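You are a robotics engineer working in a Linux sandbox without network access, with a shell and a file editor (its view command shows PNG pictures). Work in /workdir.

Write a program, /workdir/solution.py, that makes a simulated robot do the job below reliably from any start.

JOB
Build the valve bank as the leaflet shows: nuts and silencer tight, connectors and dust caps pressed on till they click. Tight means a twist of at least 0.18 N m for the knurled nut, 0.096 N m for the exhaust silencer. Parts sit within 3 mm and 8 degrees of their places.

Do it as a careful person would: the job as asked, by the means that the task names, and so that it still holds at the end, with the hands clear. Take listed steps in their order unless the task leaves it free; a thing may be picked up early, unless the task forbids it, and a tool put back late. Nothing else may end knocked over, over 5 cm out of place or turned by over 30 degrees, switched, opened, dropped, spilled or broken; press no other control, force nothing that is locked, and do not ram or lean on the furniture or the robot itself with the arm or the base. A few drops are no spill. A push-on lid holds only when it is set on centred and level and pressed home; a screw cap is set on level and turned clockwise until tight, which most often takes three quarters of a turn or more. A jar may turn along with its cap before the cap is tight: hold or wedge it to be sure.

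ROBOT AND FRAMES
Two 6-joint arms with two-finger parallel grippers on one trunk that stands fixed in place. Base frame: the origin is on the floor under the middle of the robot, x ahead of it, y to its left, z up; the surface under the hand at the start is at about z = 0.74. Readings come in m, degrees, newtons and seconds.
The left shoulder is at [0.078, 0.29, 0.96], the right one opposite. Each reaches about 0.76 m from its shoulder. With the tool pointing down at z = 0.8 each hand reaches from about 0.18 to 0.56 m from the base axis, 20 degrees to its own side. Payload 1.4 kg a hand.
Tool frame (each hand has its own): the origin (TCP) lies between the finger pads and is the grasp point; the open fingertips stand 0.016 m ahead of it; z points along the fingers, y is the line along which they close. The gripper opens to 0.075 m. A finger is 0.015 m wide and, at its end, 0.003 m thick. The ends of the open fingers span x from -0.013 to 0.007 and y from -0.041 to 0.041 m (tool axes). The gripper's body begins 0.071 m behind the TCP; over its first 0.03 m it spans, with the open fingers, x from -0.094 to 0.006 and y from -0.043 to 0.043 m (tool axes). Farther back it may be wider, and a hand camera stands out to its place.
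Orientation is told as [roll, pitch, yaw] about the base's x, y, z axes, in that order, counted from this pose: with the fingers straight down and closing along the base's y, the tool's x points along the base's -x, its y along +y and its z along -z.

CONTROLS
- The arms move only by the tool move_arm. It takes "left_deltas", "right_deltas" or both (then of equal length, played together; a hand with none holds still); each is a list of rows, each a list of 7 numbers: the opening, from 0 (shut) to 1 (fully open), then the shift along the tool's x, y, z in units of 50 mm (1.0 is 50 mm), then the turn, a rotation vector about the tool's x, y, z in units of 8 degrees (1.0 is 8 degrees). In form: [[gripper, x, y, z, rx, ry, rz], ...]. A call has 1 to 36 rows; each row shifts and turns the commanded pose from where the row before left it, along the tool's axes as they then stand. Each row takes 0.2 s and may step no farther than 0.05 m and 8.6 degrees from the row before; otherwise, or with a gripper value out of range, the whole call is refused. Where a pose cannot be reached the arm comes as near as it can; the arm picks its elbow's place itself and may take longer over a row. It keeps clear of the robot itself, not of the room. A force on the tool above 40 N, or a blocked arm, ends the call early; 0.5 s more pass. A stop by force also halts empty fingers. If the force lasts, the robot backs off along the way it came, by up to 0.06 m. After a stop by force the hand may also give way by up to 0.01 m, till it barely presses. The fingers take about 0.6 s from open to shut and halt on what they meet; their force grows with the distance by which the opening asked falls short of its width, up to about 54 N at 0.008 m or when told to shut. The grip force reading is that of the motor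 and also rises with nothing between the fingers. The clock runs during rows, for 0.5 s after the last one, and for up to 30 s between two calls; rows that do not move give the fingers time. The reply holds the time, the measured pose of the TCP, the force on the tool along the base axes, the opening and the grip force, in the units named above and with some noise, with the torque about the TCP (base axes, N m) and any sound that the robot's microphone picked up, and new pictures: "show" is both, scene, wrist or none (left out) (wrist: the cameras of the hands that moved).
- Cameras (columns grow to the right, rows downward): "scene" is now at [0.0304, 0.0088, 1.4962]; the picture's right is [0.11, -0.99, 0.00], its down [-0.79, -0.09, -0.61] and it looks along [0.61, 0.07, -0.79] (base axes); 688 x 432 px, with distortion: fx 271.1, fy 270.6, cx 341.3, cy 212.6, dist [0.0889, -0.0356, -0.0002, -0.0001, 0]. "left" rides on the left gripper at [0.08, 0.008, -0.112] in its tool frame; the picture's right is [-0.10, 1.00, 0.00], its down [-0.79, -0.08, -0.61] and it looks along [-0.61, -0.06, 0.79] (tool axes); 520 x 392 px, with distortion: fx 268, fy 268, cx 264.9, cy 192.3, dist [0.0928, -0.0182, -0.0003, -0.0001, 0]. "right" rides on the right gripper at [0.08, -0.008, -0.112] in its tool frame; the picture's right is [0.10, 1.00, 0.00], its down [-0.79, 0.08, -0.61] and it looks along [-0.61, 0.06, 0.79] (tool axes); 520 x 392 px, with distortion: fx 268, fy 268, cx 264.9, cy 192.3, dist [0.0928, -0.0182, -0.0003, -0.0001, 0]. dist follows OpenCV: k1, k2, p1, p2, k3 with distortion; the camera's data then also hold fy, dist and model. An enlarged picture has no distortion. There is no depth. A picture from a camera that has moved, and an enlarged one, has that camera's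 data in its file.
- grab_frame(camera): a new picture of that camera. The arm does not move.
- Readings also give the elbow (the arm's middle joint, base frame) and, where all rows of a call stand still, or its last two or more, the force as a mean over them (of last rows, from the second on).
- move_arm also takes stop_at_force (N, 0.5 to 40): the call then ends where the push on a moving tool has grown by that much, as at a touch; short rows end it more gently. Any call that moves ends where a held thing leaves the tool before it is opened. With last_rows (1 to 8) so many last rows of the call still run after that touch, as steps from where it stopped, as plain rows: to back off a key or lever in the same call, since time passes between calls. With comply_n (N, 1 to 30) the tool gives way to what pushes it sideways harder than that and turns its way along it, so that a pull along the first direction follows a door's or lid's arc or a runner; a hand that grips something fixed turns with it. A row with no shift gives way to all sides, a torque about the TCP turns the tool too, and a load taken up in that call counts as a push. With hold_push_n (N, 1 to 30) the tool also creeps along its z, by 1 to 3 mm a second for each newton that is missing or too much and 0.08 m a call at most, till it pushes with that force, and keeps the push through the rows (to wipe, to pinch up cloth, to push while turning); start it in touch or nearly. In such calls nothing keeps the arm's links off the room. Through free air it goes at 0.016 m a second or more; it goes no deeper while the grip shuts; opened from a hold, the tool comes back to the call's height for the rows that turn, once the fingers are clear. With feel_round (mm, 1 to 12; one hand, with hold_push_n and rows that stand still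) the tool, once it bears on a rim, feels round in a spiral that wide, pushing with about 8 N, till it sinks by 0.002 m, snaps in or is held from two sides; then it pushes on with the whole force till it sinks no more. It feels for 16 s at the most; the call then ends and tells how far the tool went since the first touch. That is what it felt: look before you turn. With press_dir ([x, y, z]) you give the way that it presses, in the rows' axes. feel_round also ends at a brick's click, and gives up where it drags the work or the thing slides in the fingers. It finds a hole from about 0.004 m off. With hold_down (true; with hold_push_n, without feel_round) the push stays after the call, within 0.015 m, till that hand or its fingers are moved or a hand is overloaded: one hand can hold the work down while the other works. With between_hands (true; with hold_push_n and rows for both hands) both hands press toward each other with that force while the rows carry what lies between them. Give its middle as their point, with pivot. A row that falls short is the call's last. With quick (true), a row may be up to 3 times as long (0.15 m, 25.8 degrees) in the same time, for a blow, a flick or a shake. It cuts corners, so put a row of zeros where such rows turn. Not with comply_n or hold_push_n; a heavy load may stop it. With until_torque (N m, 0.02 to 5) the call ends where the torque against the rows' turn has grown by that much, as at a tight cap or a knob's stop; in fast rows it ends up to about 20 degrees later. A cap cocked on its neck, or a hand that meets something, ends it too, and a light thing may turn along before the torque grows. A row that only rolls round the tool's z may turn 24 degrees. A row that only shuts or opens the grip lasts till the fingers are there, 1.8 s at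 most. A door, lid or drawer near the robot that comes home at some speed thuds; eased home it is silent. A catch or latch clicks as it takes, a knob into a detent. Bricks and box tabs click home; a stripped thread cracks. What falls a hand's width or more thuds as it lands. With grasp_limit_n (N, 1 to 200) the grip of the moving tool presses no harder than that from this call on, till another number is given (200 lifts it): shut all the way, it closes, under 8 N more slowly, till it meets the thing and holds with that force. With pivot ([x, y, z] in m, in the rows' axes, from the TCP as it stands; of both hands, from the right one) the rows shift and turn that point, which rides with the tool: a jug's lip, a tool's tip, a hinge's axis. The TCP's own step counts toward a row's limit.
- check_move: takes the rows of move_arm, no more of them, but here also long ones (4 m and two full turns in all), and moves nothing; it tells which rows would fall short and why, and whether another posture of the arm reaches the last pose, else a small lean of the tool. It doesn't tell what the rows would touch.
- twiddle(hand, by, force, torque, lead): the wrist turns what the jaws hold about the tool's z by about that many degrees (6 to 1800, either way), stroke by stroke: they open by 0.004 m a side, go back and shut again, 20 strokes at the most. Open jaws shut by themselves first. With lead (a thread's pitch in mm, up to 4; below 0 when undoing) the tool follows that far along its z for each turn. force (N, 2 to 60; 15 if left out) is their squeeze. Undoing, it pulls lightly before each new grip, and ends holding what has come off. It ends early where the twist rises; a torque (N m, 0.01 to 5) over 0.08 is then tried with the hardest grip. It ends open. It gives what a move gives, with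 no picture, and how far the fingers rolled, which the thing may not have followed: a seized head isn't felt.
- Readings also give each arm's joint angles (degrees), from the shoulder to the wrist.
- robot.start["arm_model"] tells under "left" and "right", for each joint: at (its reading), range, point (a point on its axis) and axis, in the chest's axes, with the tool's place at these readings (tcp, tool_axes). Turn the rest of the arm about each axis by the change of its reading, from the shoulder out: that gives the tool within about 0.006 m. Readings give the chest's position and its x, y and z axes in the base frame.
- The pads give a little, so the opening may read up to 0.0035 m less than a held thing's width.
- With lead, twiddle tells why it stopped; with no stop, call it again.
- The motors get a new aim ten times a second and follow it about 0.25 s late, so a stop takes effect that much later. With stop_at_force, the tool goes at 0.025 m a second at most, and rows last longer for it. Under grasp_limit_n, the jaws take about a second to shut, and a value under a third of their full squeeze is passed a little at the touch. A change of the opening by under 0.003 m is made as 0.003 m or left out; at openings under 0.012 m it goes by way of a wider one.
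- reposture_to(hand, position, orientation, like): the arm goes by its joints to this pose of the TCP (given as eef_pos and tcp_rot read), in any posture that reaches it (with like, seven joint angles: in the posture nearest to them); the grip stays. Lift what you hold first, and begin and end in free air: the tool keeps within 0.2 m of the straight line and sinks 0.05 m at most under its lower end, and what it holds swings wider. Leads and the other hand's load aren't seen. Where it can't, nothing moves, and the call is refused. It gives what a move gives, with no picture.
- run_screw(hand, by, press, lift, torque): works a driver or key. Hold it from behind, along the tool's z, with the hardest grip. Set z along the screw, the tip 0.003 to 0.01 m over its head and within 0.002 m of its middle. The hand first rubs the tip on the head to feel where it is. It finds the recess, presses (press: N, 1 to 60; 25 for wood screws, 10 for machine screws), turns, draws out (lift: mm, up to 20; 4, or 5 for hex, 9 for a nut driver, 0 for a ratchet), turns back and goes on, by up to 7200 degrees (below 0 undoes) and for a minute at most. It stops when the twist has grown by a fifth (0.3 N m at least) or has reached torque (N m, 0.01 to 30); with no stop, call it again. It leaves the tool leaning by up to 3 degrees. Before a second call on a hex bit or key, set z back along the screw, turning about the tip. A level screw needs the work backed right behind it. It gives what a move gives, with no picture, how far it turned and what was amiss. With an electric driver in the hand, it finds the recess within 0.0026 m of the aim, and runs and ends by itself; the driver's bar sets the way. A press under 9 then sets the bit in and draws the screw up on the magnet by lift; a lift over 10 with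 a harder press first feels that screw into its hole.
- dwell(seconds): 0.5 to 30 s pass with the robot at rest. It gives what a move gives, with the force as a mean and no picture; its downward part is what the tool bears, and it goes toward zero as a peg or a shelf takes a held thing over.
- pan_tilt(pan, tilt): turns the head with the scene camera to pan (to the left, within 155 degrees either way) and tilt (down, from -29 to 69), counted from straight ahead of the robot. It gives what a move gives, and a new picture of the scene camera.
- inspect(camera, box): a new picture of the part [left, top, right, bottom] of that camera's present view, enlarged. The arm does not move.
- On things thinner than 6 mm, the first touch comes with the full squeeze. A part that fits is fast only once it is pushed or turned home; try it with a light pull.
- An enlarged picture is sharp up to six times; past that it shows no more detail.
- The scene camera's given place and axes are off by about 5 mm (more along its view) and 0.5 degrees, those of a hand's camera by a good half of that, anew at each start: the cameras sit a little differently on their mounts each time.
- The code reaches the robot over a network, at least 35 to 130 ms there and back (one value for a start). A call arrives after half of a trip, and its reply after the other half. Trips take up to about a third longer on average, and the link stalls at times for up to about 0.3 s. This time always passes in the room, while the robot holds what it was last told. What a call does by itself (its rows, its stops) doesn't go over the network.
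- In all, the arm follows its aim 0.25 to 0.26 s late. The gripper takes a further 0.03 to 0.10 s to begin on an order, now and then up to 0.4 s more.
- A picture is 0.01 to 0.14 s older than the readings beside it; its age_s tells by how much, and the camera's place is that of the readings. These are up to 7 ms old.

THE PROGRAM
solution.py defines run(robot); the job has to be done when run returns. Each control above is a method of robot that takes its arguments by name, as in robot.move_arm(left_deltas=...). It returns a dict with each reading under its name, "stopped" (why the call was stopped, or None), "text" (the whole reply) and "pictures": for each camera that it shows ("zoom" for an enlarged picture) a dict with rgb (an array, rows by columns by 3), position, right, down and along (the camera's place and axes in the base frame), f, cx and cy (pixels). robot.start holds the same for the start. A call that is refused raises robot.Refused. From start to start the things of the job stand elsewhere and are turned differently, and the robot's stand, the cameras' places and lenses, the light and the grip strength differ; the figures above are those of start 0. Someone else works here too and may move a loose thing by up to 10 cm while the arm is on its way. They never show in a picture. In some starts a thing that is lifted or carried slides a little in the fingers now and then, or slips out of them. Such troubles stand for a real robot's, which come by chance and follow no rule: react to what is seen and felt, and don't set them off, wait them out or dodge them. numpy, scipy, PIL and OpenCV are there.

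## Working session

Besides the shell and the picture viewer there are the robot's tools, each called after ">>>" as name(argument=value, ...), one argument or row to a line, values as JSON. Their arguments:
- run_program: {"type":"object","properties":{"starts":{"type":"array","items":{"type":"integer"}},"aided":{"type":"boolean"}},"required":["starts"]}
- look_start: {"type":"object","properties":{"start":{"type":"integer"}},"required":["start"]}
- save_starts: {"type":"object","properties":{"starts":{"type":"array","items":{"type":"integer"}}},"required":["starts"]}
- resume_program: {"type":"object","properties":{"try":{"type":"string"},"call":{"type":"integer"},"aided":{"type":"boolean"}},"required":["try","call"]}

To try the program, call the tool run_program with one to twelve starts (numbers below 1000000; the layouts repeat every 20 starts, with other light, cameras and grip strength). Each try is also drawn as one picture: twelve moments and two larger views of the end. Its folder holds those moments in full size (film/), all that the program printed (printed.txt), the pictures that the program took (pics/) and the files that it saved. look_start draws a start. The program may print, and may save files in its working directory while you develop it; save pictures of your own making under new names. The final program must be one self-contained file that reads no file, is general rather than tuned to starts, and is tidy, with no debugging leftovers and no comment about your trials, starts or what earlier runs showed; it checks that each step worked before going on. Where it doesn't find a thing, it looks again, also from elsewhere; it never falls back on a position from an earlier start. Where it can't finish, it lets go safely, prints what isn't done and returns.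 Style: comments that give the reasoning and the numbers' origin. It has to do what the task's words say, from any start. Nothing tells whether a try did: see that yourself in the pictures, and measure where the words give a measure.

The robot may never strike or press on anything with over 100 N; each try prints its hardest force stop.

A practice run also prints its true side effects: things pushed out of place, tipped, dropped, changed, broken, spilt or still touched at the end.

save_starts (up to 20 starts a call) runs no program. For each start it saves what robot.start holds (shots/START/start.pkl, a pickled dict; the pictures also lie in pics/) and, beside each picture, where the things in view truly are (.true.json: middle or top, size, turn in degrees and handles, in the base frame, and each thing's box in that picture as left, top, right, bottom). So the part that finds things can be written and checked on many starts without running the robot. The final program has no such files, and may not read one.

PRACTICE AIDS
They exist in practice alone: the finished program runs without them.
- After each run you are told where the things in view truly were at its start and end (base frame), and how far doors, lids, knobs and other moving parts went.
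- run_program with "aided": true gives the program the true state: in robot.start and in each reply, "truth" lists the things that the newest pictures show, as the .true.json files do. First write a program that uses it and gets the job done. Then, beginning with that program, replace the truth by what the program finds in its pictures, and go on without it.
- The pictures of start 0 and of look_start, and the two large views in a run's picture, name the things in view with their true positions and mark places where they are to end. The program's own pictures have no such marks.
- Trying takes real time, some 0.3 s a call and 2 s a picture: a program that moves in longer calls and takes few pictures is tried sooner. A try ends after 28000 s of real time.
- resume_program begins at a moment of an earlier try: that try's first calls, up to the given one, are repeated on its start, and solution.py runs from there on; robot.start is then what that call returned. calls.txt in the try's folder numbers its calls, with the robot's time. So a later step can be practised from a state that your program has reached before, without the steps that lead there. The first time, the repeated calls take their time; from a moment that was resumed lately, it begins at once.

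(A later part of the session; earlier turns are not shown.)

```bash
cd /workdir; ls; wc -l src/*.py; cat build.py dbg.py exp1.py
```

```text
__pycache__
ba.py
build.py
dbg.py
dev.py
dims.json
exp1.py
grid.py
kin.py
lib0.py
mont.py
pics
pmodel.py
runs
shots
solution.py
src
start0
t1.py
t10.py
t11.py
t12.py
t2.py
t3.py
t4.py
t5.py
t6.py
t7.py
t8.py
t9.py
tmp
   10 src/00_head.py
   71 src/10_geom.py
  123 src/20_shape.py
   92 src/30_models.py
  192 src/40_fit.py
  265 src/50_hand.py
  753 total
import sys,glob
s=''.join(open(f).read() for f in sorted(glob.glob('/workdir/src/*.py'))).rstrip()+'\n'
for f in sys.argv[1:]: s+='\n\n'+open(f).read()
open('/workdir/solution.py','w').write(s)
compile(s,'solution.py','exec')
# ---- development logging
import pickle as _pk, time as _time
np.set_printoptions(suppress=True,precision=2,linewidth=200)
_LOG=open('log.txt','w')
def log(*a):
    print(*a,file=_LOG,flush=True)
def g6(v): return np.round(np.asarray(v)*[1,1,1,57.3,57.3,57.3],2)
def extra(r):
    keep=[l for l in r['text'].split('\n') if not any(l.startswith(k) for k in('clock','left_','right_','chest','head pan')) and 'allow a turn' not in l]
    return ' | '.join(keep)
def run(robot):
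    h=Hand(robot,'right');log('mount',h.calibrate(),g6(gap(inverse(h.nominal_mount),inverse(h.mount))),list(h.robot.grab_frame(camera='right').keys()))
    bank=bank_shape(2.0);W=pose([487,-10,774])
    def tip(p,yaw,tilt):
        R=hand_rot(yaw,tilt);return pose(carry(W,p)-R@FINGERTIP,R)
    def see():
        t0=h.tool;r=h.sight(h.picture(),bank,W);log(' see',r is not None,round(h.last_fit.share,2),h.last_fit.count,g6(gap(t0,h.tool)))
    for p,y,t in (([-90,-100,110],10,15),([-40,-40,100],50,25),([-20,0,100],0,30),([-30,36,60],35,35)):
        h.move(tip(p,y,t));see()
    h.grip(0)
    rng=np.random.default_rng(0);N=[]
    for k in range(10):
        T=tip(np.array([-35,36,30])+rng.normal(size=3)*3,35,35);h.move(T);n=0
        while not h.settle(T,0.35,1.0,0) and n<12: h.settle(T,0.35,1.0,1);n+=1
        N.append(n);see()
    log('settle',N)
    for yaw,tilt,p in ((35,35,[-35,36,0]),(0,20,[-35,-105,0])):
        h.move(tip(np.array(p)+[0,0,40],yaw,tilt));T=tip(np.array(p)+[0,0,4],yaw,tilt);h.move(T);h.settle(T);see();h.settle(T);a0=h.aim;r0=h.read
        for k in range(1,18):
            dz=k*2 if k<6 else 10+(k-5)*4
            ok=h.send(h.between(h.aim,nudged(a0,np.r_[0,0,-dz,0,0,0]),1.5)+[nudged(a0,np.r_[0,0,-dz,0,0,0])]*2)
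            log(dz,g6(gap(r0,h.read)),'tip',carry(inverse(W)@h.tool,FINGERTIP),h.force,h.torque,extra(h.reply))
            if k in (5,9): h.error.moved(h.joints,1.0);see();log('  tip',carry(inverse(W)@h.tool,FINGERTIP))
            if not ok or h.force[2]>26: break
        h.error.moved(h.joints,1.0);see();log('  tip',carry(inverse(W)@h.tool,FINGERTIP))
        h.move(tip(np.array(p)+[0,0,40],yaw,tilt));log('after',g6(gap(h.aim,h.read)));see()
```

```bash
cd /workdir; cat src/00_head.py src/10_geom.py src/20_shape.py src/30_models.py
```

```text
"""Builds the valve bank."""

import math

import cv2
import numpy as np
from scipy.spatial import ConvexHull
from scipy.spatial.transform import Rotation


# ---------------------------------------------------------------- poses
# Lengths are millimetres throughout; a pose is a 4 x 4 matrix.

UP = np.array([0.0, 0.0, 1.0])
TOOL_DOWN = np.diag([-1.0, 1.0, -1.0])      # tool axes at roll = pitch = yaw = 0


def unit(v):
    return v / np.linalg.norm(v, axis=-1, keepdims=True)


def turn(vector):
    """Rotation matrix of a rotation vector in radians."""
    return cv2.Rodrigues(np.asarray(vector, float))[0]


def turn_vector(rot):
    return Rotation.from_matrix(rot).as_rotvec()


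def yawed(degrees):
    return turn(math.radians(degrees) * UP)


def pose(position=(0, 0, 0), rot=None):
    out = np.eye(4)
    out[:3, 3] = position
    if rot is not None:
        out[:3, :3] = rot
    return out


def inverse(a):
    return pose(-a[:3, :3].T @ a[:3, 3], a[:3, :3].T)


def carry(a, points):
    """Points of the frame a, told in a's parent frame."""
    return np.asarray(points, float) @ a[:3, :3].T + a[:3, 3]


def nudged(a, step, about=None):
    """The pose shifted by step[:3] and turned by step[3:] about a point (its origin by default)."""
    about = a[:3, 3] if about is None else np.asarray(about, float)
    rot = turn(step[3:])
    return pose(about + rot @ (a[:3, 3] - about) + step[:3], rot @ a[:3, :3])


def gap(a, b):
    """The step that takes pose a to pose b."""
    return np.r_[b[:3, 3] - a[:3, 3], turn_vector(b[:3, :3] @ a[:3, :3].T)]


def tidy_rot(rot):
    u, _, v = np.linalg.svd(rot)
    return u @ v


def yaw_of(a):
    return math.degrees(math.atan2(a[1, 0] - a[0, 1], a[0, 0] + a[1, 1]))


def lean_of(a):
    """Degrees between the pose's z and the vertical."""
    return math.degrees(math.acos(np.clip(a[2, 2], -1, 1)))


def wrapped(degrees, period=360.0):
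    return (degrees + period / 2) % period - period / 2


# ---------------------------------------------------------------- shapes

class Shape:
    """A rigid thing as a camera sees it: points on its edges, and convex solids that hide them."""

    def __init__(self, step=1.0):
        self.step = step                    # spacing of the edge points
        self.points = np.zeros((0, 3))
        self.tangents = np.zeros((0, 3))
        self.cones = []                     # x, y, r0, z0, r1, z1: their outline depends on the view
        self.solids = []                    # (planes, centre, radius)

    def _edge(self, points, tangents):
        self.points = np.vstack([self.points, points])
        self.tangents = np.vstack([self.tangents, tangents])

    def line(self, a, b):
        a, b = np.array(a, float), np.array(b, float)
        count = int(np.linalg.norm(b - a) / self.step - 0.63)      # keep off the corners
        if count > 0:
            share = (np.arange(count) + 1.0) / (count + 1)
            self._edge(a + share[:, None] * (b - a), np.tile(unit(b - a), (count, 1)))
        return self

    def loop(self, corners):
        for a, b in zip(corners, np.roll(corners, -1, axis=0)):
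            self.line(a, b)
        return self

    def circle(self, r, z, x=0.0, y=0.0):
        angle = np.linspace(0, 2 * np.pi, max(12, int(2 * np.pi * r / self.step + 0.37)), endpoint=False)
        c, s = np.cos(angle), np.sin(angle)
        self._edge(np.c_[x + r * c, y + r * s, z + 0 * c], np.c_[-s, c, 0 * c])
        return self

    def solid(self, corners):
        """The convex hull of the corners hides what lies behind it."""
        corners = np.array(corners, float)
        planes = np.unique(ConvexHull(corners).equations.round(5), axis=0)
        centre = (corners.min(axis=0) + corners.max(axis=0)) / 2
        self.solids.append((planes, centre, np.linalg.norm(corners - centre, axis=1).max()))
        return self

    def prism(self, sides, levels, x=0.0, y=0.0, foot=True):
        """Upright prism. sides: (direction in degrees, distance); levels: (z, inset), for chamfers."""
        angle, reach = np.array(sides, float).T
        normals = np.c_[np.cos(np.radians(angle)), np.sin(np.radians(angle))]
        pairs = np.stack([normals, np.roll(normals, -1, axis=0)], axis=1)
        loops = []
        for z, inset in levels:
            corners = np.linalg.solve(pairs, np.c_[reach, np.roll(reach, -1)][..., None] - inset)[..., 0]
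            loops.append(np.c_[corners + (x, y), np.full(len(corners), z)])
        for corners in loops[0 if foot else 1:]:
            self.loop(corners)
        for lower, upper in zip(loops, loops[1:]):
            for a, b in zip(lower, upper):
                self.line(a, b)
        return self.solid(np.vstack(loops))

    def box(self, x0, x1, y0, y1, z0, z1, chamfer=0.0, foot=True):
        levels = [(z0, 0), (z1 - chamfer, 0), (z1, chamfer)] if chamfer else [(z0, 0), (z1, 0)]
        return self.prism([(0, x1), (90, y1), (180, -x0), (270, -y0)], levels, foot=foot)

    def lathe(self, profile, x=0.0, y=0.0, foot=True):
        """Upright turned body with a convex profile of (r, z), from the bottom up."""
        for r, z in profile[0 if foot else 1:]:
            self.circle(r, z, x, y)
        self.cones += [(x, y, *a, *b) for a, b in zip(profile, profile[1:]) if b[1] - a[1] > 2]
        angle = np.radians(np.arange(0, 360, 18))
        return self.solid([(x + r * math.cos(a), y + r * math.sin(a), z) for r, z in profile for a in angle])

    def add(self, other, at):
        """Take in another shape; its turned bodies keep their outline only if it stands upright."""
        self._edge(carry(at, other.points), other.tangents @ at[:3, :3].T)
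        if at[2, 2] > 0.999:
            for x, y, r0, z0, r1, z1 in other.cones:
                x, y, z = carry(at, (x, y, 0))
                self.cones.append((x, y, r0, z0 + z, r1, z1 + z))
        for planes, centre, radius in other.solids:
            normals = planes[:, :3] @ at[:3, :3].T
            self.solids.append((np.c_[normals, planes[:, 3] - normals @ at[:3, 3]], carry(at, centre), radius))
        return self

    def edges(self, eye):
        """All edge points and their tangents for an eye at this place, hidden or not."""
        points, tangents = [self.points], [self.tangents]
        for x, y, r0, z0, r1, z1 in self.cones:
            radius_at_eye = r0 + (r1 - r0) * (eye[2] - z0) / (z1 - z0)
            spread = math.acos(np.clip(radius_at_eye / max(math.hypot(eye[0] - x, eye[1] - y), 1e-6), -1, 1))
            count = max(1, int((z1 - z0) / self.step - 0.63))
            share = (np.arange(count)[:, None] + 1.0) / (count + 1)
            for angle in math.atan2(eye[1] - y, eye[0] - x) + np.array([spread, -spread]):
                a, b = (np.array([x + r * math.cos(angle), y + r * math.sin(angle), z]) for r, z in ((r0, z0), (r1, z1)))
                points.append(a + share * (b - a))
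                tangents.append(np.tile(unit(b - a), (count, 1)))
        return np.vstack(points), np.vstack(tangents)

    def hides(self, points, eye, grow=-0.12):
        """Which points lie behind a solid. Solids are shrunk a little, so as not to hide their own edges."""
        hidden = np.zeros(len(points), bool)
        rays = unit(eye - points)
        for planes, centre, radius in self.solids:
            along = ((centre - points) * rays).sum(axis=1)
            miss = ((centre - points) ** 2).sum(axis=1) - along ** 2
            near = np.flatnonzero(~hidden & (miss < (radius + abs(grow)) ** 2) & (along > -radius))
            if len(near):
                outside = points[near] @ planes[:, :3].T + planes[:, 3] - grow
                rate = rays[near] @ planes[:, :3].T
                cross = -outside / np.where(np.abs(rate) < 1e-9, 1e-9, rate)
                enter = np.where(rate <= -1e-9, cross, 0).max(axis=1)
                leave = np.where(rate > -1e-9, cross, np.inf).min(axis=1)
                hidden[near] = (leave > np.maximum(enter, 0)) & (enter < np.linalg.norm(eye - points[near], axis=1))
        return hidden


def hexagon(across_flats, start=0):
    return [(start + 60 * k, across_flats / 2) for k in range(6)]


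def square(side):
    return [(90 * k, side / 2) for k in range(4)]


# ---------------------------------------------------------------- the things
# Sizes were measured by fitting these shapes to close pictures from several sides.
# The bank's frame: origin on the block's top at the middle tube, x away from its label, y left.

TABLE_Z = 740.0
MAT_Z = 748.0
BLOCK_Z = 774.0
STATIONS = (72.0, 0.0, -72.0)       # y of the three tubes, from the left
TUBE_TOP = 71.0
NIPPLE_X, NIPPLE_TOP = -37.0, 14.0
EXHAUST = (-22.2, -123.9)
PLUG_X, PLUG_Z = 37.0, 30.0         # where a connector sits, in its coil's frame


def bank_shape(step):
    s = Shape(step)
    s.box(-60.25, 59.65, -179.4, 139.35, -34, -30.8, foot=False)
    # The block's edges are bevelled: in front its lower rim shows, at the back its upper one.
    s.loop(np.array([(-52.05, -148, -0.3), (-52.05, 108, -0.3), (29.6, 108, 0), (29.6, -148, 0)]))
    s.solid([(x, y, z) for y in (-148, 108) for x, z in ((-52.05, -0.3), (29.6, 0), (-52.05, -31), (29.6, -31))])
    s.circle(5.3, 0, *EXHAUST)
    for y in STATIONS:
        s.lathe([(4.96, 0), (4.96, 58.1)], 0, y)
        s.lathe([(4.05, 58.7), (4.05, 69.8), (2.9, 70.9)], 0, y, foot=False)
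        for side in (1, -1):
            s.lathe([(2, 0), (2, 19)], 10, y + side * 20.8, foot=False)
        s.prism(hexagon(17), [(0.85, 0), (3.9, 0), (4.85, 0.95)], NIPPLE_X, y)
        s.lathe([(5.95, 4.85), (5.95, 12.9), (4.95, 13.9)], NIPPLE_X, y, foot=False).circle(2.85, 13.9, NIPPLE_X, y)
    for side in (1, -1):            # the clamps only hide things
        s.solid([(x, -20 + side * y, z) for x in (-15, 15) for y in (120, 151) for z in (-0.5, 10)])
        s.solid([(x, -20 + side * y, z) for x in (-15, 15) for y in (127, 151) for z in (-31, 0)])
    return s


def washer_shape(step, radius, height, bore):
    profile = [(radius - 0.55, 0), (radius, 0.55), (radius, height - 0.62), (radius - 0.62, height)]
    return Shape(step).lathe(profile).circle(bore, height)


def cap_shape(step):
    return Shape(step).lathe([(8.45, 0), (9, 0.55), (9, 13.3), (8.28, 14)]).circle(9, 9.9).circle(9, 11.15)


def coil_shape(step):
    s = Shape(step).box(-18.1, 17.8, -18, 18, 0, 42).circle(5.25, 42).circle(10.5, 42)
    s.loop(np.array([(-18.2, y, z) for y, z in ((13.2, 10.1), (13.2, 32.55), (-13.2, 32.55), (-13.2, 10.1))]))
    s.box(16, 49.8, -16.1, 16.1, 1.8, 30, 2.05)
    s.box(27.9, 46.1, -9.1, 9.1, 30, 34.8, foot=False)
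    for y in (5, -5):
        s.box(32, 38, y - 0.5, y + 0.5, 34.8, 44, foot=False)
    return s.box(41.5, 42.5, -3, 3, 34.8, 44, foot=False)


def connector_shape(step):
    s = Shape(step).prism(square(28), [(0, 0), (15, 0)])
    s.prism([(45 * k, 18.95 if k % 2 else 14) for k in range(8)], [(16.2, 0), (28.85, 0)])
    top = np.array([(x, y, 30.05) for x, y in ((12.8, 12.8), (-12.8, 12.8), (-12.8, -12.8), (12.8, -12.8))])
    return s.loop(top).solid(np.vstack([top, top * (1, 1, 0.5)])).circle(3.95, 30.4)


def silencer_shape(step):
    """The origin is at the underside of the hexagon."""
    s = Shape(step).prism(hexagon(18.25), [(0, 1), (1, 0), (8, 0), (9, 1)])
    return s.lathe([(7.97, 10), (6.2, 27.05), (5.2, 28.05)])


FINGERTIP = np.array([5.5, 0.0, 16.0])      # the fingers' farthest corner, in the tool's frame
FULL_OPENING = 75.0


def finger_outline():
    """The outline of the fully open fingers, as the hand's camera sees it."""
    s = Shape(1.0)
    for side in (1, -1):
        for path in ([(7, 0, 13.7), (7, 2.8, 13.7)],
                     [(7, 2.2, 13.7), (7, 7.0, -12.9), (7, 22.6, -50.2)],
                     [(-6.85, 0, 12.75), (-17.45, 0, 0.75), (-38.6, 0, -32.2)]):
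            path = (np.array(path) + (0, FULL_OPENING / 2, 0)) * (1, side, 1)
            for a, b in zip(path, path[1:]):
                s.line(a, b)
    return s


def gripper_solids(opening):
    s = Shape().solid([(x, y, z) for x in (-94, 7) for y in (-75, 75) for z in (-60, -100)])
    sections = [(16, 5.5, 4, 2.3), (12.8, 7, -7, 2.6), (0.75, 7, -17.5, 4.8), (-13, 7, -27, 7.1), (-62, 7, -60, 31)]
    for side in (1, -1):
        for part in (sections[:4], sections[3:]):
            s.solid([(x, side * (opening / 2 + y), z) for z, front, back, thick in part for x in (front, back) for y in (0, thick)])
    return s
```

```bash
cd /workdir; cat src/40_fit.py src/50_hand.py
```

```text
# ---------------------------------------------------------------- fitting shapes to pictures

class Picture:
    """One picture with its lens. Points are told in the camera's frame (right, down, along)."""

    def __init__(self, data):
        self.rgb = np.ascontiguousarray(data["rgb"], np.uint8)
        self.height, self.width = self.rgb.shape[:2]
        self.focal = np.array([data["f"], data.get("fy", data["f"])], float)
        self.centre = np.array([data["cx"], data["cy"]], float)
        self.k1, self.k2 = data["dist"][:2] if "dist" in data else (0.0, 0.0)
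        self.camera = pose(1000 * np.array(data["position"]),
                           tidy_rot(np.array([data["right"], data["down"], data["along"]]).T))
        self.smooth = cv2.GaussianBlur(self.rgb.astype(np.float32), (0, 0), 0.7)
        # Most pixels lie on plain surfaces, so the median gradient is the grain's.
        self.grain = float(np.median(self._contrast(self.smooth[::3, 2:] - self.smooth[::3, :-2], self.smooth[::3, 1:-1])))

    @staticmethod
    def _contrast(difference, level):
        """Colour difference, raised in the dark, where an edge of the same contrast is fainter."""
        return np.linalg.norm(difference, axis=-1) / np.sqrt(level.mean(axis=-1) + 20) * 10

    def pixels(self, points):
        flat = points[..., :2] / np.maximum(points[..., 2:], 1e-6)
        r2 = np.minimum((flat ** 2).sum(axis=-1, keepdims=True), 4.0)
        return flat * (1 + self.k1 * r2 + self.k2 * r2 ** 2) * self.focal + self.centre

    def rays(self, pixels):
        bent = (np.asarray(pixels, float) - self.centre) / self.focal
        flat = bent
        for _ in range(6):
            r2 = (flat ** 2).sum(axis=-1, keepdims=True)
            flat = bent / (1 + self.k1 * r2 + self.k2 * r2 ** 2)
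        return np.concatenate([flat, np.ones_like(flat[..., :1])], axis=-1)

    def inside(self, pixels, margin=3):
        return ((pixels > margin) & (pixels < (self.width - 1 - margin, self.height - 1 - margin))).all(axis=-1)

    def box_round(self, point, span):
        """The box to enlarge for span mm across at a point; enlarging is sharp up to six times."""
        size = np.array([self.width, self.height], float)
        half = size / 2 * np.clip(span * self.focal[0] / point[2] / self.width, 1 / 6, 0.999)
        middle = np.clip(self.pixels(point), half, size - half)
        return [int(round(v)) for v in (*(middle - half), *(middle + half))]

    def colours(self, pixels):
        pixels = np.asarray(pixels, np.float32)
        flat = pixels.reshape(len(pixels), -1, 2)
        out = cv2.remap(self.smooth, flat, None, cv2.INTER_LINEAR, borderMode=cv2.BORDER_REPLICATE)
        return out.reshape(pixels.shape[:-1] + (3,))

    def profiles(self, pixels, normals, reach):
        """Edge strength across each pixel's edge, from -reach to reach, averaged over 5 px along it."""
        across = np.arange(-reach - 1, reach + 2)[None, :, None] * normals[:, None]
        along = (normals[:, ::-1] * (-1, 1))[:, None]
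        colour = sum(self.colours(pixels[:, None] + across + k * along) for k in (-2, -1, 0, 1, 2)) / 5
        return self._contrast(colour[:, 2:] - colour[:, :-2], colour[:, 1:-1])

    def nearest_edges(self, pixels, normals, reach):
        """Distance from each pixel to the likeliest edge along its normal, and that edge's weight."""
        strength = self.profiles(pixels, normals, reach + 1)
        before, here, after = strength[:, :-2], strength[:, 1:-1], strength[:, 2:]
        floor = 1.2 * self.grain + 1.5
        weight = np.where((here >= before) & (here > after) & (here > floor), 1 - (floor / np.maximum(here, floor)) ** 0.7, 0)
        offset = np.arange(-reach, reach + 1) + 0.5 * (after - before) / np.maximum(2 * here - before - after, 1e-6)
        best = np.argmax(weight * np.exp(-1.5 * np.minimum(offset / reach, 3) ** 2), axis=1)
        rows = np.arange(len(best))
        return np.clip(offset[rows, best], -reach - 1, reach + 1), weight[rows, best]


def visible_edges(picture, shape, at, blockers=()):
    """Indices of the shape's edge points that this picture shows, with all points and tangents.

    at is the shape's pose in the camera's frame; blockers are (shape, pose, margin) in front of it.
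    """
    eye = inverse(at)[:3, 3]
    points, tangents = shape.edges(eye)
    seen = carry(at, points)
    steep = np.linalg.norm(np.cross(unit(points - eye), tangents), axis=1) > 0.25     # not seen end on
    index = np.flatnonzero((seen[:, 2] > 30) & picture.inside(picture.pixels(seen)) & steep)
    for other, other_at, margin in blockers:
        back = inverse(other_at)
        index = index[~other.hides(carry(back, seen[index]), back[:3, 3], margin)]
    return index[~shape.hides(points[index], eye)], points, tangents


def edge_normals(picture, at, points, tangents):
    pixels = picture.pixels(carry(at, points))
    along = unit(picture.pixels(carry(at, points + 0.05 * tangents)) - pixels)
    return pixels, along[:, ::-1] * (1, -1)


def slide_onto(picture, shape, at, reach, blockers=(), about=(0, 0, 0)):
    """Turn the view so that the shape's edges best cover the picture's, trying all shifts up to reach mm."""
    index, points, tangents = visible_edges(picture, shape, at, blockers)
    if len(index) < 10:
        return at
    index = index[::max(1, len(index) // 500)]
    pixels, normals = edge_normals(picture, at, points[index], tangents[index])
    middle = carry(at, about)
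    reach_px = reach * picture.focal[0] / middle[2]
    shrink = max(1.0, reach_px / 20)         # search on a coarser picture when the way is long
    small = cv2.resize(picture.smooth, None, fx=1 / shrink, fy=1 / shrink, interpolation=cv2.INTER_AREA)
    gx, gy = (cv2.Sobel(small, cv2.CV_32F, *order, scale=0.25) for order in ((1, 0), (0, 1)))
    span = int(reach_px / shrink) + 1
    spots = np.round((pixels + 0.5) / shrink - 0.5).astype(int)
    sector = np.round(np.arctan2(normals[:, 1], normals[:, 0]) / np.pi * 8).astype(int) % 8
    score = np.zeros((2 * span + 1,) * 2, np.float32)
    for k in np.unique(sector):
        c, s = math.cos(k * np.pi / 8), math.sin(k * np.pi / 8)
        # An edge counts only as far as it runs the right way, and a strong one little more than a weak one.
        match = picture._contrast(c * gx + s * gy, small) - picture._contrast(c * gy - s * gx, small)
        match = np.tanh(np.maximum(match, 0) / (2 * picture.grain + 8)).astype(np.float32)
        match = np.pad(cv2.GaussianBlur(match, (0, 0), 1.0), (span, span + 1))
        for u, v in spots[sector == k]:
            score += match[v:v + 2 * span + 1, u:u + 2 * span + 1]
    v, u = np.unravel_index(np.argmax(score), score.shape)
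    anchor = np.median(pixels, axis=0)
    a, b = unit(picture.rays([anchor, anchor + (np.array([u, v]) - span) * shrink]))
    return nudged(at, np.r_[0, 0, 0, np.cross(a, b)], (0, 0, 0))


class Fit:
    """A fitted pose, its covariance (steps in the camera's frame) and the share of edge points found."""

    def __init__(self, at, covariance, share, count):
        self.at, self.covariance, self.share, self.count = at, covariance, share, count


def spread(shift, degrees, axes=None):
    """Inverse covariance of a pose from its standard errors along and about the given axes."""
    weights = np.diag(1 / np.r_[np.broadcast_to(shift, 3), np.radians(np.broadcast_to(degrees, 3))] ** 2)
    both = np.kron(np.eye(2), np.eye(3) if axes is None else axes)
    return both @ weights @ both.T


def fit_shape(pictures, shape, start, prior, trust, blockers=(), reaches=(6, 4, 3, 2, 2)):
    """Pose of a shape in the frame of the camera that took all the pictures.

    The pose is drawn toward prior with the inverse covariance trust. Each round matches the edge
    points to edges within a reach (px), then solves with outliers weighted down.
    """
    at = start
    normal_matrix, found, total = trust, 0, 0
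    for reach in reaches:
        matches = []
        for picture in pictures:
            index, points, tangents = visible_edges(picture, shape, at, blockers)
            if len(index):
                pixels, normals = edge_normals(picture, at, points[index], tangents[index])
                offset, weight = picture.nearest_edges(pixels, normals, reach)
                matches.append((picture, points[index], normals, pixels + offset[:, None] * normals, weight))
        for _ in range(3):
            normal_matrix, pull, found, total = trust.copy(), trust @ gap(at, prior), 0, 0
            for picture, points, normals, targets, weight in matches:
                seen = carry(at, points)
                pixels = picture.pixels(seen)
                error = ((targets - pixels) * normals).sum(axis=1)
                slope = np.stack([((picture.pixels(seen + 0.01 * e) - pixels) * normals).sum(axis=1) / 0.01
                                  for e in np.eye(3)], axis=1)
                jacobian = np.c_[slope, np.cross(seen - at[:3, 3], slope)]
                # An edge is good to 0.3 px and the model to 0.06 mm; neighbours share their errors,
                # so some eight points count as one.
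                variance = 0.3 ** 2 + (0.06 * picture.focal[0] / seen[:, 2]) ** 2
                w = weight / (1 + error ** 2 / (variance + (reach / 4) ** 2)) ** 2 / variance / 8
                normal_matrix += jacobian.T @ (w[:, None] * jacobian)
                pull += jacobian.T @ (w * error)
                found += np.count_nonzero((weight > 0.1) & (error ** 2 < 6 * variance))
                total += len(error)
            at = nudged(at, np.linalg.solve(normal_matrix, pull))
    return Fit(at, np.linalg.inv(normal_matrix), found / max(total, 1), total)


def search_shape(picture, shape, prior, covariance, blockers=(), enough=0.7):
    """Fit a shape from a rough pose: where it is expected and, unless that fits well, wherever it could be."""
    trust = np.linalg.inv(covariance)
    sideways = math.sqrt(np.linalg.eigvalsh(covariance[:2, :2])[-1])
    best = None
    if sideways < 1.5:
        best = fit_shape([picture], shape, prior, prior, trust, blockers)
    twist = max(math.sqrt(covariance[5, 5]), 0.02)
    for roll in (0, 1, -1, 2, -2):
        if best and best.share > enough:
            break
        start = slide_onto(picture, shape, nudged(prior, np.r_[0, 0, 0, 0, 0, roll * twist]), 4 + 3 * sideways, blockers)
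        fit = fit_shape([picture], shape, start, prior, trust / 2, blockers, reaches=(12, 10, 8, 6, 4, 3, 2, 2))
        fit = fit_shape([picture], shape, fit.at, prior, trust, blockers, reaches=(2,))
        if not best or fit.share > best.share:
            best = fit
    return best


# ---------------------------------------------------------------- an arm and its hand

def skew(v):
    return np.array([[0, -v[2], v[1]], [v[2], 0, -v[0]], [-v[1], v[0], 0]])


def hand_rot(yaw, tilt):
    """Tool axes with the fingers leaning outward by tilt degrees, in the direction yaw."""
    return yawed(yaw) @ turn((0, -math.radians(tilt), 0)) @ TOOL_DOWN


class Chain:
    """The arm's kinematics, from robot.start["arm_model"]; the third entry there is no joint."""

    JOINTS = [0, 1, 3, 4, 5, 6]

    def __init__(self, model, chest):
        self.home = np.radians(model["at"])[self.JOINTS]
        self.limits = np.radians(model["range"])[self.JOINTS]
        self.points = carry(chest, 1000 * np.array(model["point"])[self.JOINTS])
        self.axes = unit(np.array(model["axis"])[self.JOINTS]) @ chest[:3, :3].T
        self.tool = chest @ pose(1000 * np.array(model["tcp"]), tidy_rot(np.array(model["tool_axes"]).T))

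    def forward(self, q):
        """The tool's pose and its Jacobian."""
        frame, points, axes = np.eye(4), [], []
        for point, axis, angle in zip(self.points, self.axes, q - self.home):
            points.append(carry(frame, point))
            axes.append(frame[:3, :3] @ axis)
            rot = turn(axis * angle)
            frame = frame @ pose(point - rot @ point, rot)
        tool = frame @ self.tool
        return tool, np.vstack([np.cross(axes, tool[:3, 3] - np.array(points)).T, np.transpose(axes)])

    def solve(self, target, q):
        """Joint angles for a tool pose, from a first guess, and the mm by which they miss it."""
        scale = np.array([1, 1, 1, 200, 200, 200.0])
        for _ in range(40):
            tool, jacobian = self.forward(q)
            miss, jacobian = scale * gap(tool, target), scale[:, None] * jacobian
            if np.linalg.norm(miss) < 0.02:
                break
            step = np.linalg.solve(jacobian.T @ jacobian + 10 * np.eye(6), jacobian.T @ miss)
            q = np.clip(q + step * min(1, 0.3 / np.abs(step).max()), *self.limits.T)
        return q, float(np.linalg.norm(miss))

    def slack(self, target):
        """Degrees left before the elbow is straight or a wrist joint is at its end; below 0 out of reach."""
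        q, miss = self.solve(target, self.home)
        q = np.degrees(q)
        return -miss if miss > 0.5 else min(q[2] - 12, 2 * (88 - abs(q[3])), 2 * (88 - abs(q[4] - 90)), 118 - abs(q[5]))


class PoseError:
    """Kalman filter for the step from the tool's read pose to its true one, fed by the hand's pictures.

    The step is linear in: an offset of each joint, an offset of the whole arm, the sag of the three
    pitch joints, the play in the base joint, a smooth rest (random waves over the joint angles) and
    a passing rest that is forgotten as the arm moves on. The sizes are those seen when the hands'
    cameras were located on the bank from a few dozen poses.
    """

    PLAY = math.radians(0.14)
    PASSING = np.array([0.5, 0.5, 0.6, 0.002, 0.002, 0.0015])

    def __init__(self, chain):
        self.chain = chain
        random = np.random.default_rng(0)
        self.waves = random.normal(size=(24, 6)) / 0.6
        self.phases = random.uniform(0, 2 * np.pi, 24)
        self.state = np.zeros(6 + 6 + 4 + 3 + 1 + 6 * 24)
        self.covariance = np.eye(len(self.state))
        self.state[19] = 2.5                # the play is scaled so that its usual size is 2.5 deviations
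        self.joints, self.play = chain.home, 0.0

    def play_at(self, q):
        """The base joint's link lags its motor: -1 to 1 across the play."""
        return float(np.clip(self.play - (q[0] - self.joints[0]) / self.PLAY, -1, 1))

    def kept(self, q):
        return math.exp(-np.abs(q - self.joints).max() / math.radians(25))

    def features(self, q):
        tool, jacobian = self.chain.forward(q)
        arm = tool[:3, 3] - (490, 0, BLOCK_Z)
        whole = np.c_[np.eye(6, 3) * 5, np.r_[np.cross(UP, arm), UP] * 0.01]
        lever = np.abs(jacobian[2, 1:4]) / (450, 250, 150)      # the load's lever on each pitch joint
        waves = np.cos(self.waves @ q + self.phases) / math.sqrt(12)
        return np.c_[np.diag(self.PASSING) * self.kept(q), jacobian * math.radians(2.2), whole,
                     jacobian[:, 1:4] * lever * math.radians(1.0), jacobian[:, 0] * self.play_at(q) * self.PLAY / 2.5,
                     np.kron(waves, np.diag([1, 1, 1, 0.002, 0.002, 0.002]))]

    def at(self, q):
        return self.features(q) @ self.state

    def moved(self, q, forget=0.0):
        kept = self.kept(q) * (1 - forget)
        self.state[:6] *= kept
        self.covariance[:6] *= kept
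        self.covariance[:, :6] *= kept
        self.covariance[:6, :6] += (1 - kept ** 2) * np.eye(6)
        self.play, self.joints = self.play_at(q), q

    def learn(self, link, before, after, step):
        """Take in a fit that moved link @ state by step and shrank its covariance from before to after."""
        gain = self.covariance @ link.T @ np.linalg.inv(before)
        self.state = self.state + gain @ step
        self.covariance = self.covariance - gain @ (before - after) @ gain.T


class Hand:
    """Moves are given as true poses of the tool; the pose error is taken off before they are sent."""

    def __init__(self, robot, side):
        self.robot, self.side = robot, side
        start = robot.start
        chest = pose(1000 * np.array(start["chest position"]), tidy_rot(np.array(start["chest axes"]).T))
        self.chain = Chain(start["arm_model"][side], chest)
        self.error = PoseError(self.chain)
        self.sounds = []
        self.take(start)
        self.aim = self.read
        self.opening = self.width
        self.load = None                    # (shape, its pose in the tool's frame) of what the hand holds
        picture = Picture(start["pictures"][side])
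        self.nominal_mount = inverse(picture.camera) @ self.read    # the tool in the camera's frame
        self.mount = self.nominal_mount

    # ---- readings

    def take(self, reply):
        key = self.side + "_"
        if key + "eef_pos" not in reply:
            return reply
        rot = Rotation.from_euler("xyz", reply[key + "tcp_rot"], degrees=True).as_matrix() @ TOOL_DOWN
        self.set_read(pose(1000 * np.array(reply[key + "eef_pos"]), rot))
        self.width = 1000 * reply[key + "grip_width"]
        self.force = np.array(reply[key + "contact_force"])
        self.torque = np.array(reply[key + "ft_torque"])
        self.stopped = reply["stopped"]
        self.reply = reply
        return reply

    def set_read(self, read):
        self.read = read
        self.joints = self.chain.solve(read, self.error.joints)[0]
        self.error.moved(self.joints)

    @property
    def tool(self):
        return nudged(self.read, self.error.at(self.joints))

    @property
    def camera(self):
        return self.tool @ inverse(self.mount)

    def reading_for(self, target):
        q, read = self.joints, nudged(target, -self.error.at(self.joints))
        for _ in range(2):
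            q = self.chain.solve(read, q)[0]
            read = nudged(target, -self.error.at(q))
        return read

    # ---- moving

    def rows_to(self, aims, openings=None):
        rows = []
        for k, aim in enumerate(aims):
            step = inverse(self.aim) @ aim
            opening = self.opening if openings is None else openings[k]
            rows.append([float(v) for v in (np.clip(opening / FULL_OPENING, 0, 1), *step[:3, 3] / 50,
                                            *np.degrees(turn_vector(step[:3, :3])) / 8)])
            self.aim = aim
        return rows

    def send(self, aims, openings=None, **options):
        """Play one row for each aim. False if the call was stopped or fell short."""
        for first in range(0, len(aims), 36):
            rows = self.rows_to(aims[first:first + 36], openings and openings[first:first + 36])
            reply = self.take(self.robot.move_arm(**{self.side + "_deltas": rows}, **options))
            if self.stopped or "out of reach" in reply["text"]:
                self.aim = self.read        # the robot's own aim starts again from about here
                return False
        return True

    @staticmethod
    def between(a, b, step, degrees=7.0):
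        way = gap(a, b)
        count = max(1, math.ceil(np.linalg.norm(way[:3]) / step), math.ceil(np.degrees(np.linalg.norm(way[3:])) / degrees))
        return [nudged(a, way * k / count) for k in range(1, count + 1)]

    def move(self, *targets, step=30.0, **options):
        """Straight lines through the targets, easing into the last one."""
        aims = [self.aim]
        for target in targets:
            aims += self.between(aims[-1], self.reading_for(target), step)
        aims[-1:] = [nudged(aims[-2], share * gap(aims[-2], aims[-1])) for share in (0.6, 0.9, 1.0, 1.0)]
        return self.send(aims[1:], **options)

    def settle(self, target, level=0.5, height=1.0, tries=8, point=FINGERTIP):
        """Correct the aim until a point of the tool is within these mm of where the target has it."""
        for _ in range(tries + 1):
            miss = carry(target, point) - carry(self.tool, point)
            if math.hypot(*miss[:2]) < level and abs(miss[2]) < height:
                return True
            if _ < tries:
                aim = nudged(self.aim, 0.7 * gap(self.read, self.reading_for(target)))
                self.send(self.between(self.aim, aim, 10.0) + [aim])
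        return False

    def grip(self, opening, **options):
        self.opening = opening
        self.send([self.aim] * 3, **options)

    # ---- looking

    def picture(self, point=None, span=None):
        """A picture of the hand's camera: the whole view, or span mm across round a point of the room."""
        if point is None:
            picture = Picture(self.take(self.robot.grab_frame(camera=self.side))["pictures"][self.side])
        else:
            lens = Picture(self.robot.start["pictures"][self.side])
            box = lens.box_round(carry(inverse(self.camera), point), span)
            picture = Picture(self.take(self.robot.inspect(camera=self.side, box=box))["pictures"]["zoom"])
        self.set_read(picture.camera @ self.nominal_mount)
        return picture

    def blockers(self, margin=1.0, load=True):
        out = [(gripper_solids(self.width), self.mount, margin)]
        if self.load and load:
            out.append((self.load[0], self.mount @ self.load[1], margin))
        return out

    def calibrate(self):
        """Find where the camera sits on its mount, from the outline of the open fingers."""
        pictures = [self.picture(), self.picture(carry(self.tool, (-5, 0, -8)), 130)]
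        outline = finger_outline()
        start = pose(slide_onto(pictures[0], outline, self.nominal_mount, 8)[:3, 3], self.nominal_mount[:3, :3])
        fit = fit_shape(pictures, outline, start, self.nominal_mount, spread(2.5, 0.25), reaches=(8, 6, 4, 3, 2, 2))
        self.mount = fit.at
        return fit.share

    def sight(self, picture, shape, where, doubt=None, others=(), least=0.5):
        """Fit a shape that stands at about where (covariance doubt), learn from it, and return its pose.

        None if less than the least share of its edges is found.
        """
        camera = self.camera
        back = inverse(camera)
        prior = back @ where
        to_camera = np.kron(np.eye(2), back[:3, :3])
        lever = np.eye(6)
        lever[:3, 3:] = -skew(where[:3, 3] - self.read[:3, 3])
        link = -to_camera @ lever @ self.error.features(self.joints)
        own = np.linalg.inv(spread(0.1, 0.04)) + (0 if doubt is None else doubt)
        before = link @ self.error.covariance @ link.T + to_camera @ own @ to_camera.T
        blockers = self.blockers() + [(other, back @ at, 0.5) for other, at in others]
        fit = search_shape(picture, shape, prior, before, blockers)
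        self.last_fit = fit
        if fit.share < least or fit.count < 30:
            return None
        self.error.learn(link, before, fit.covariance, gap(prior, fit.at))
        return self.camera @ fit.at
```

View /workdir/start0/pics/000_scene.png

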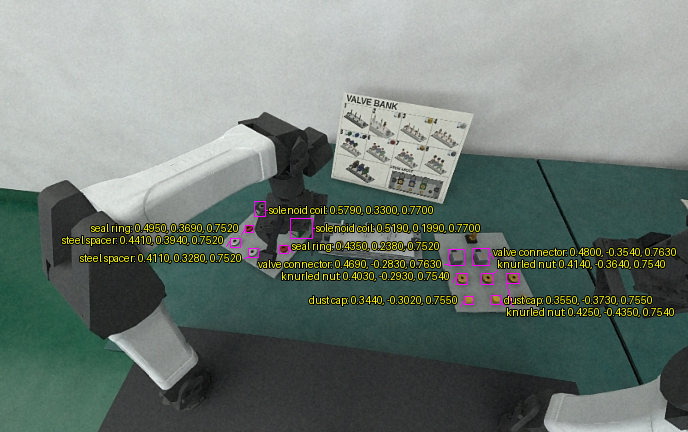

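```bash
cd /workdir; cat dev.py mont.py; ls runs runs/003*/pics runs/008*/; ls shots/2 shots/2/pics; cat runs/008*/calls.txt | head -30
```

```text
import math,pickle,json,glob,sys,time
import numpy as np,cv2
from scipy.spatial import ConvexHull
from scipy.spatial.transform import Rotation
for _f in sorted(glob.glob('/workdir/src/*.py')): exec(compile(open(_f).read(),_f,'exec'))
from mont import mont
np.set_printoptions(suppress=True,precision=2,linewidth=180)
def load(f):
    j=json.load(open(f[:-4]+'.json'));j['rgb']=cv2.imread(f)[...,::-1];return Picture(j)
def overlay(pic,items,s=2,flip=True,gam=0.7,blockers=()):
    im=cv2.resize(((pic.rgb[...,::-1]/255.)**gam*255).astype(np.uint8),None,fx=s,fy=s,interpolation=cv2.INTER_CUBIC)
    for shape,at in items:
        idx,P,T=visible_edges(pic,shape,at,blockers)
        if not len(idx): continue
        px,n=edge_normals(pic,at,P[idx],T[idx]);o,w=pic.nearest_edges(px,n,2)
        for p,oo,ww in zip(px,o,w):
            cv2.circle(im,tuple(np.round(((p+.5)*s-.5)*8).astype(int)),7,(0,255,0) if ww>0.1 and abs(oo)<1 else (255,0,255),-1,cv2.LINE_AA,3)
    return im[::-1,::-1].copy() if flip else im
import sys,cv2,numpy as np
def mont(files,cols,out,scale=1.0,label=True):
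    ims=[cv2.imread(f) if isinstance(f,str) else f for f in files]
    ims=[cv2.resize(im,None,fx=scale,fy=scale,interpolation=cv2.INTER_AREA if scale<1 else cv2.INTER_CUBIC) if scale!=1 else im for im in ims]
    h=max(i.shape[0] for i in ims);w=max(i.shape[1] for i in ims)
    rows=(len(ims)+cols-1)//cols
    o=np.zeros((rows*(h+3),cols*(w+3),3),np.uint8)
    for k,im in enumerate(ims):
        y=(k//cols)*(h+3);x=(k%cols)*(w+3)
        o[y:y+im.shape[0],x:x+im.shape[1]]=im
        if label and isinstance(files[k],str): cv2.putText(o,files[k].split('/')[-1][:-4],(x+3,y+14),0,0.5,(0,255,255),1)
    cv2.imwrite(out,o)
if __name__=="__main__":
    mont(sys.argv[3:],int(sys.argv[1]),'tmp/a.png',float(sys.argv[2]))
runs:
002_start0
003_start2
004_start2
005_start2
006_start2
007_start5
008_start2

runs/003_start2/pics:
000_left.json
000_left.png
000_right.json
000_right.png
000_scene.json
000_scene.png
001_zoom.json
001_zoom.png
002_zoom.json
002_zoom.png
003_zoom.json
003_zoom.png
004_zoom.json
004_zoom.png
005_zoom.json
005_zoom.png
006_zoom.json
006_zoom.png
007_zoom.json
007_zoom.png
008_zoom.json
008_zoom.png
009_scene.json
009_scene.png

runs/008_start2/:
calls.txt
film
film.png
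log.txt
pics
printed.txt
solution.py
shots/2:
pics
start.pkl

shots/2/pics:
000_left.json
000_left.png
000_left.true.json
000_right.json
000_right.png
000_right.true.json
000_scene.json
000_scene.png
000_scene.true.json
1 0.1 s grab_frame
2 0.2 s inspect
3 0.4 s grab_frame
4 4.2 s move_arm
5 4.3 s grab_frame
6 6.8 s move_arm
7 6.9 s grab_frame
8 10.0 s move_arm
9 10.1 s grab_frame
10 12.8 s move_arm
11 12.8 s grab_frame
12 14.5 s move_arm
13 15.9 s move_arm
14 16.9 s move_arm
15 17.9 s move_arm
16 18.9 s move_arm
17 19.9 s move_arm
18 20.9 s move_arm
19 21.9 s move_arm
20 22.9 s move_arm
21 23.8 s move_arm
22 24.8 s move_arm
23 25.8 s move_arm
24 26.8 s move_arm
25 27.8 s move_arm
26 27.9 s grab_frame
27 29.3 s move_arm
28 30.3 s move_arm
29 31.3 s move_arm
30 31.4 s grab_frame
```

```bash
cd /workdir; python3 mont.py 2 1.0 runs/003_start2/pics/00[1-8]_zoom.png
```

```text
(no output)
```

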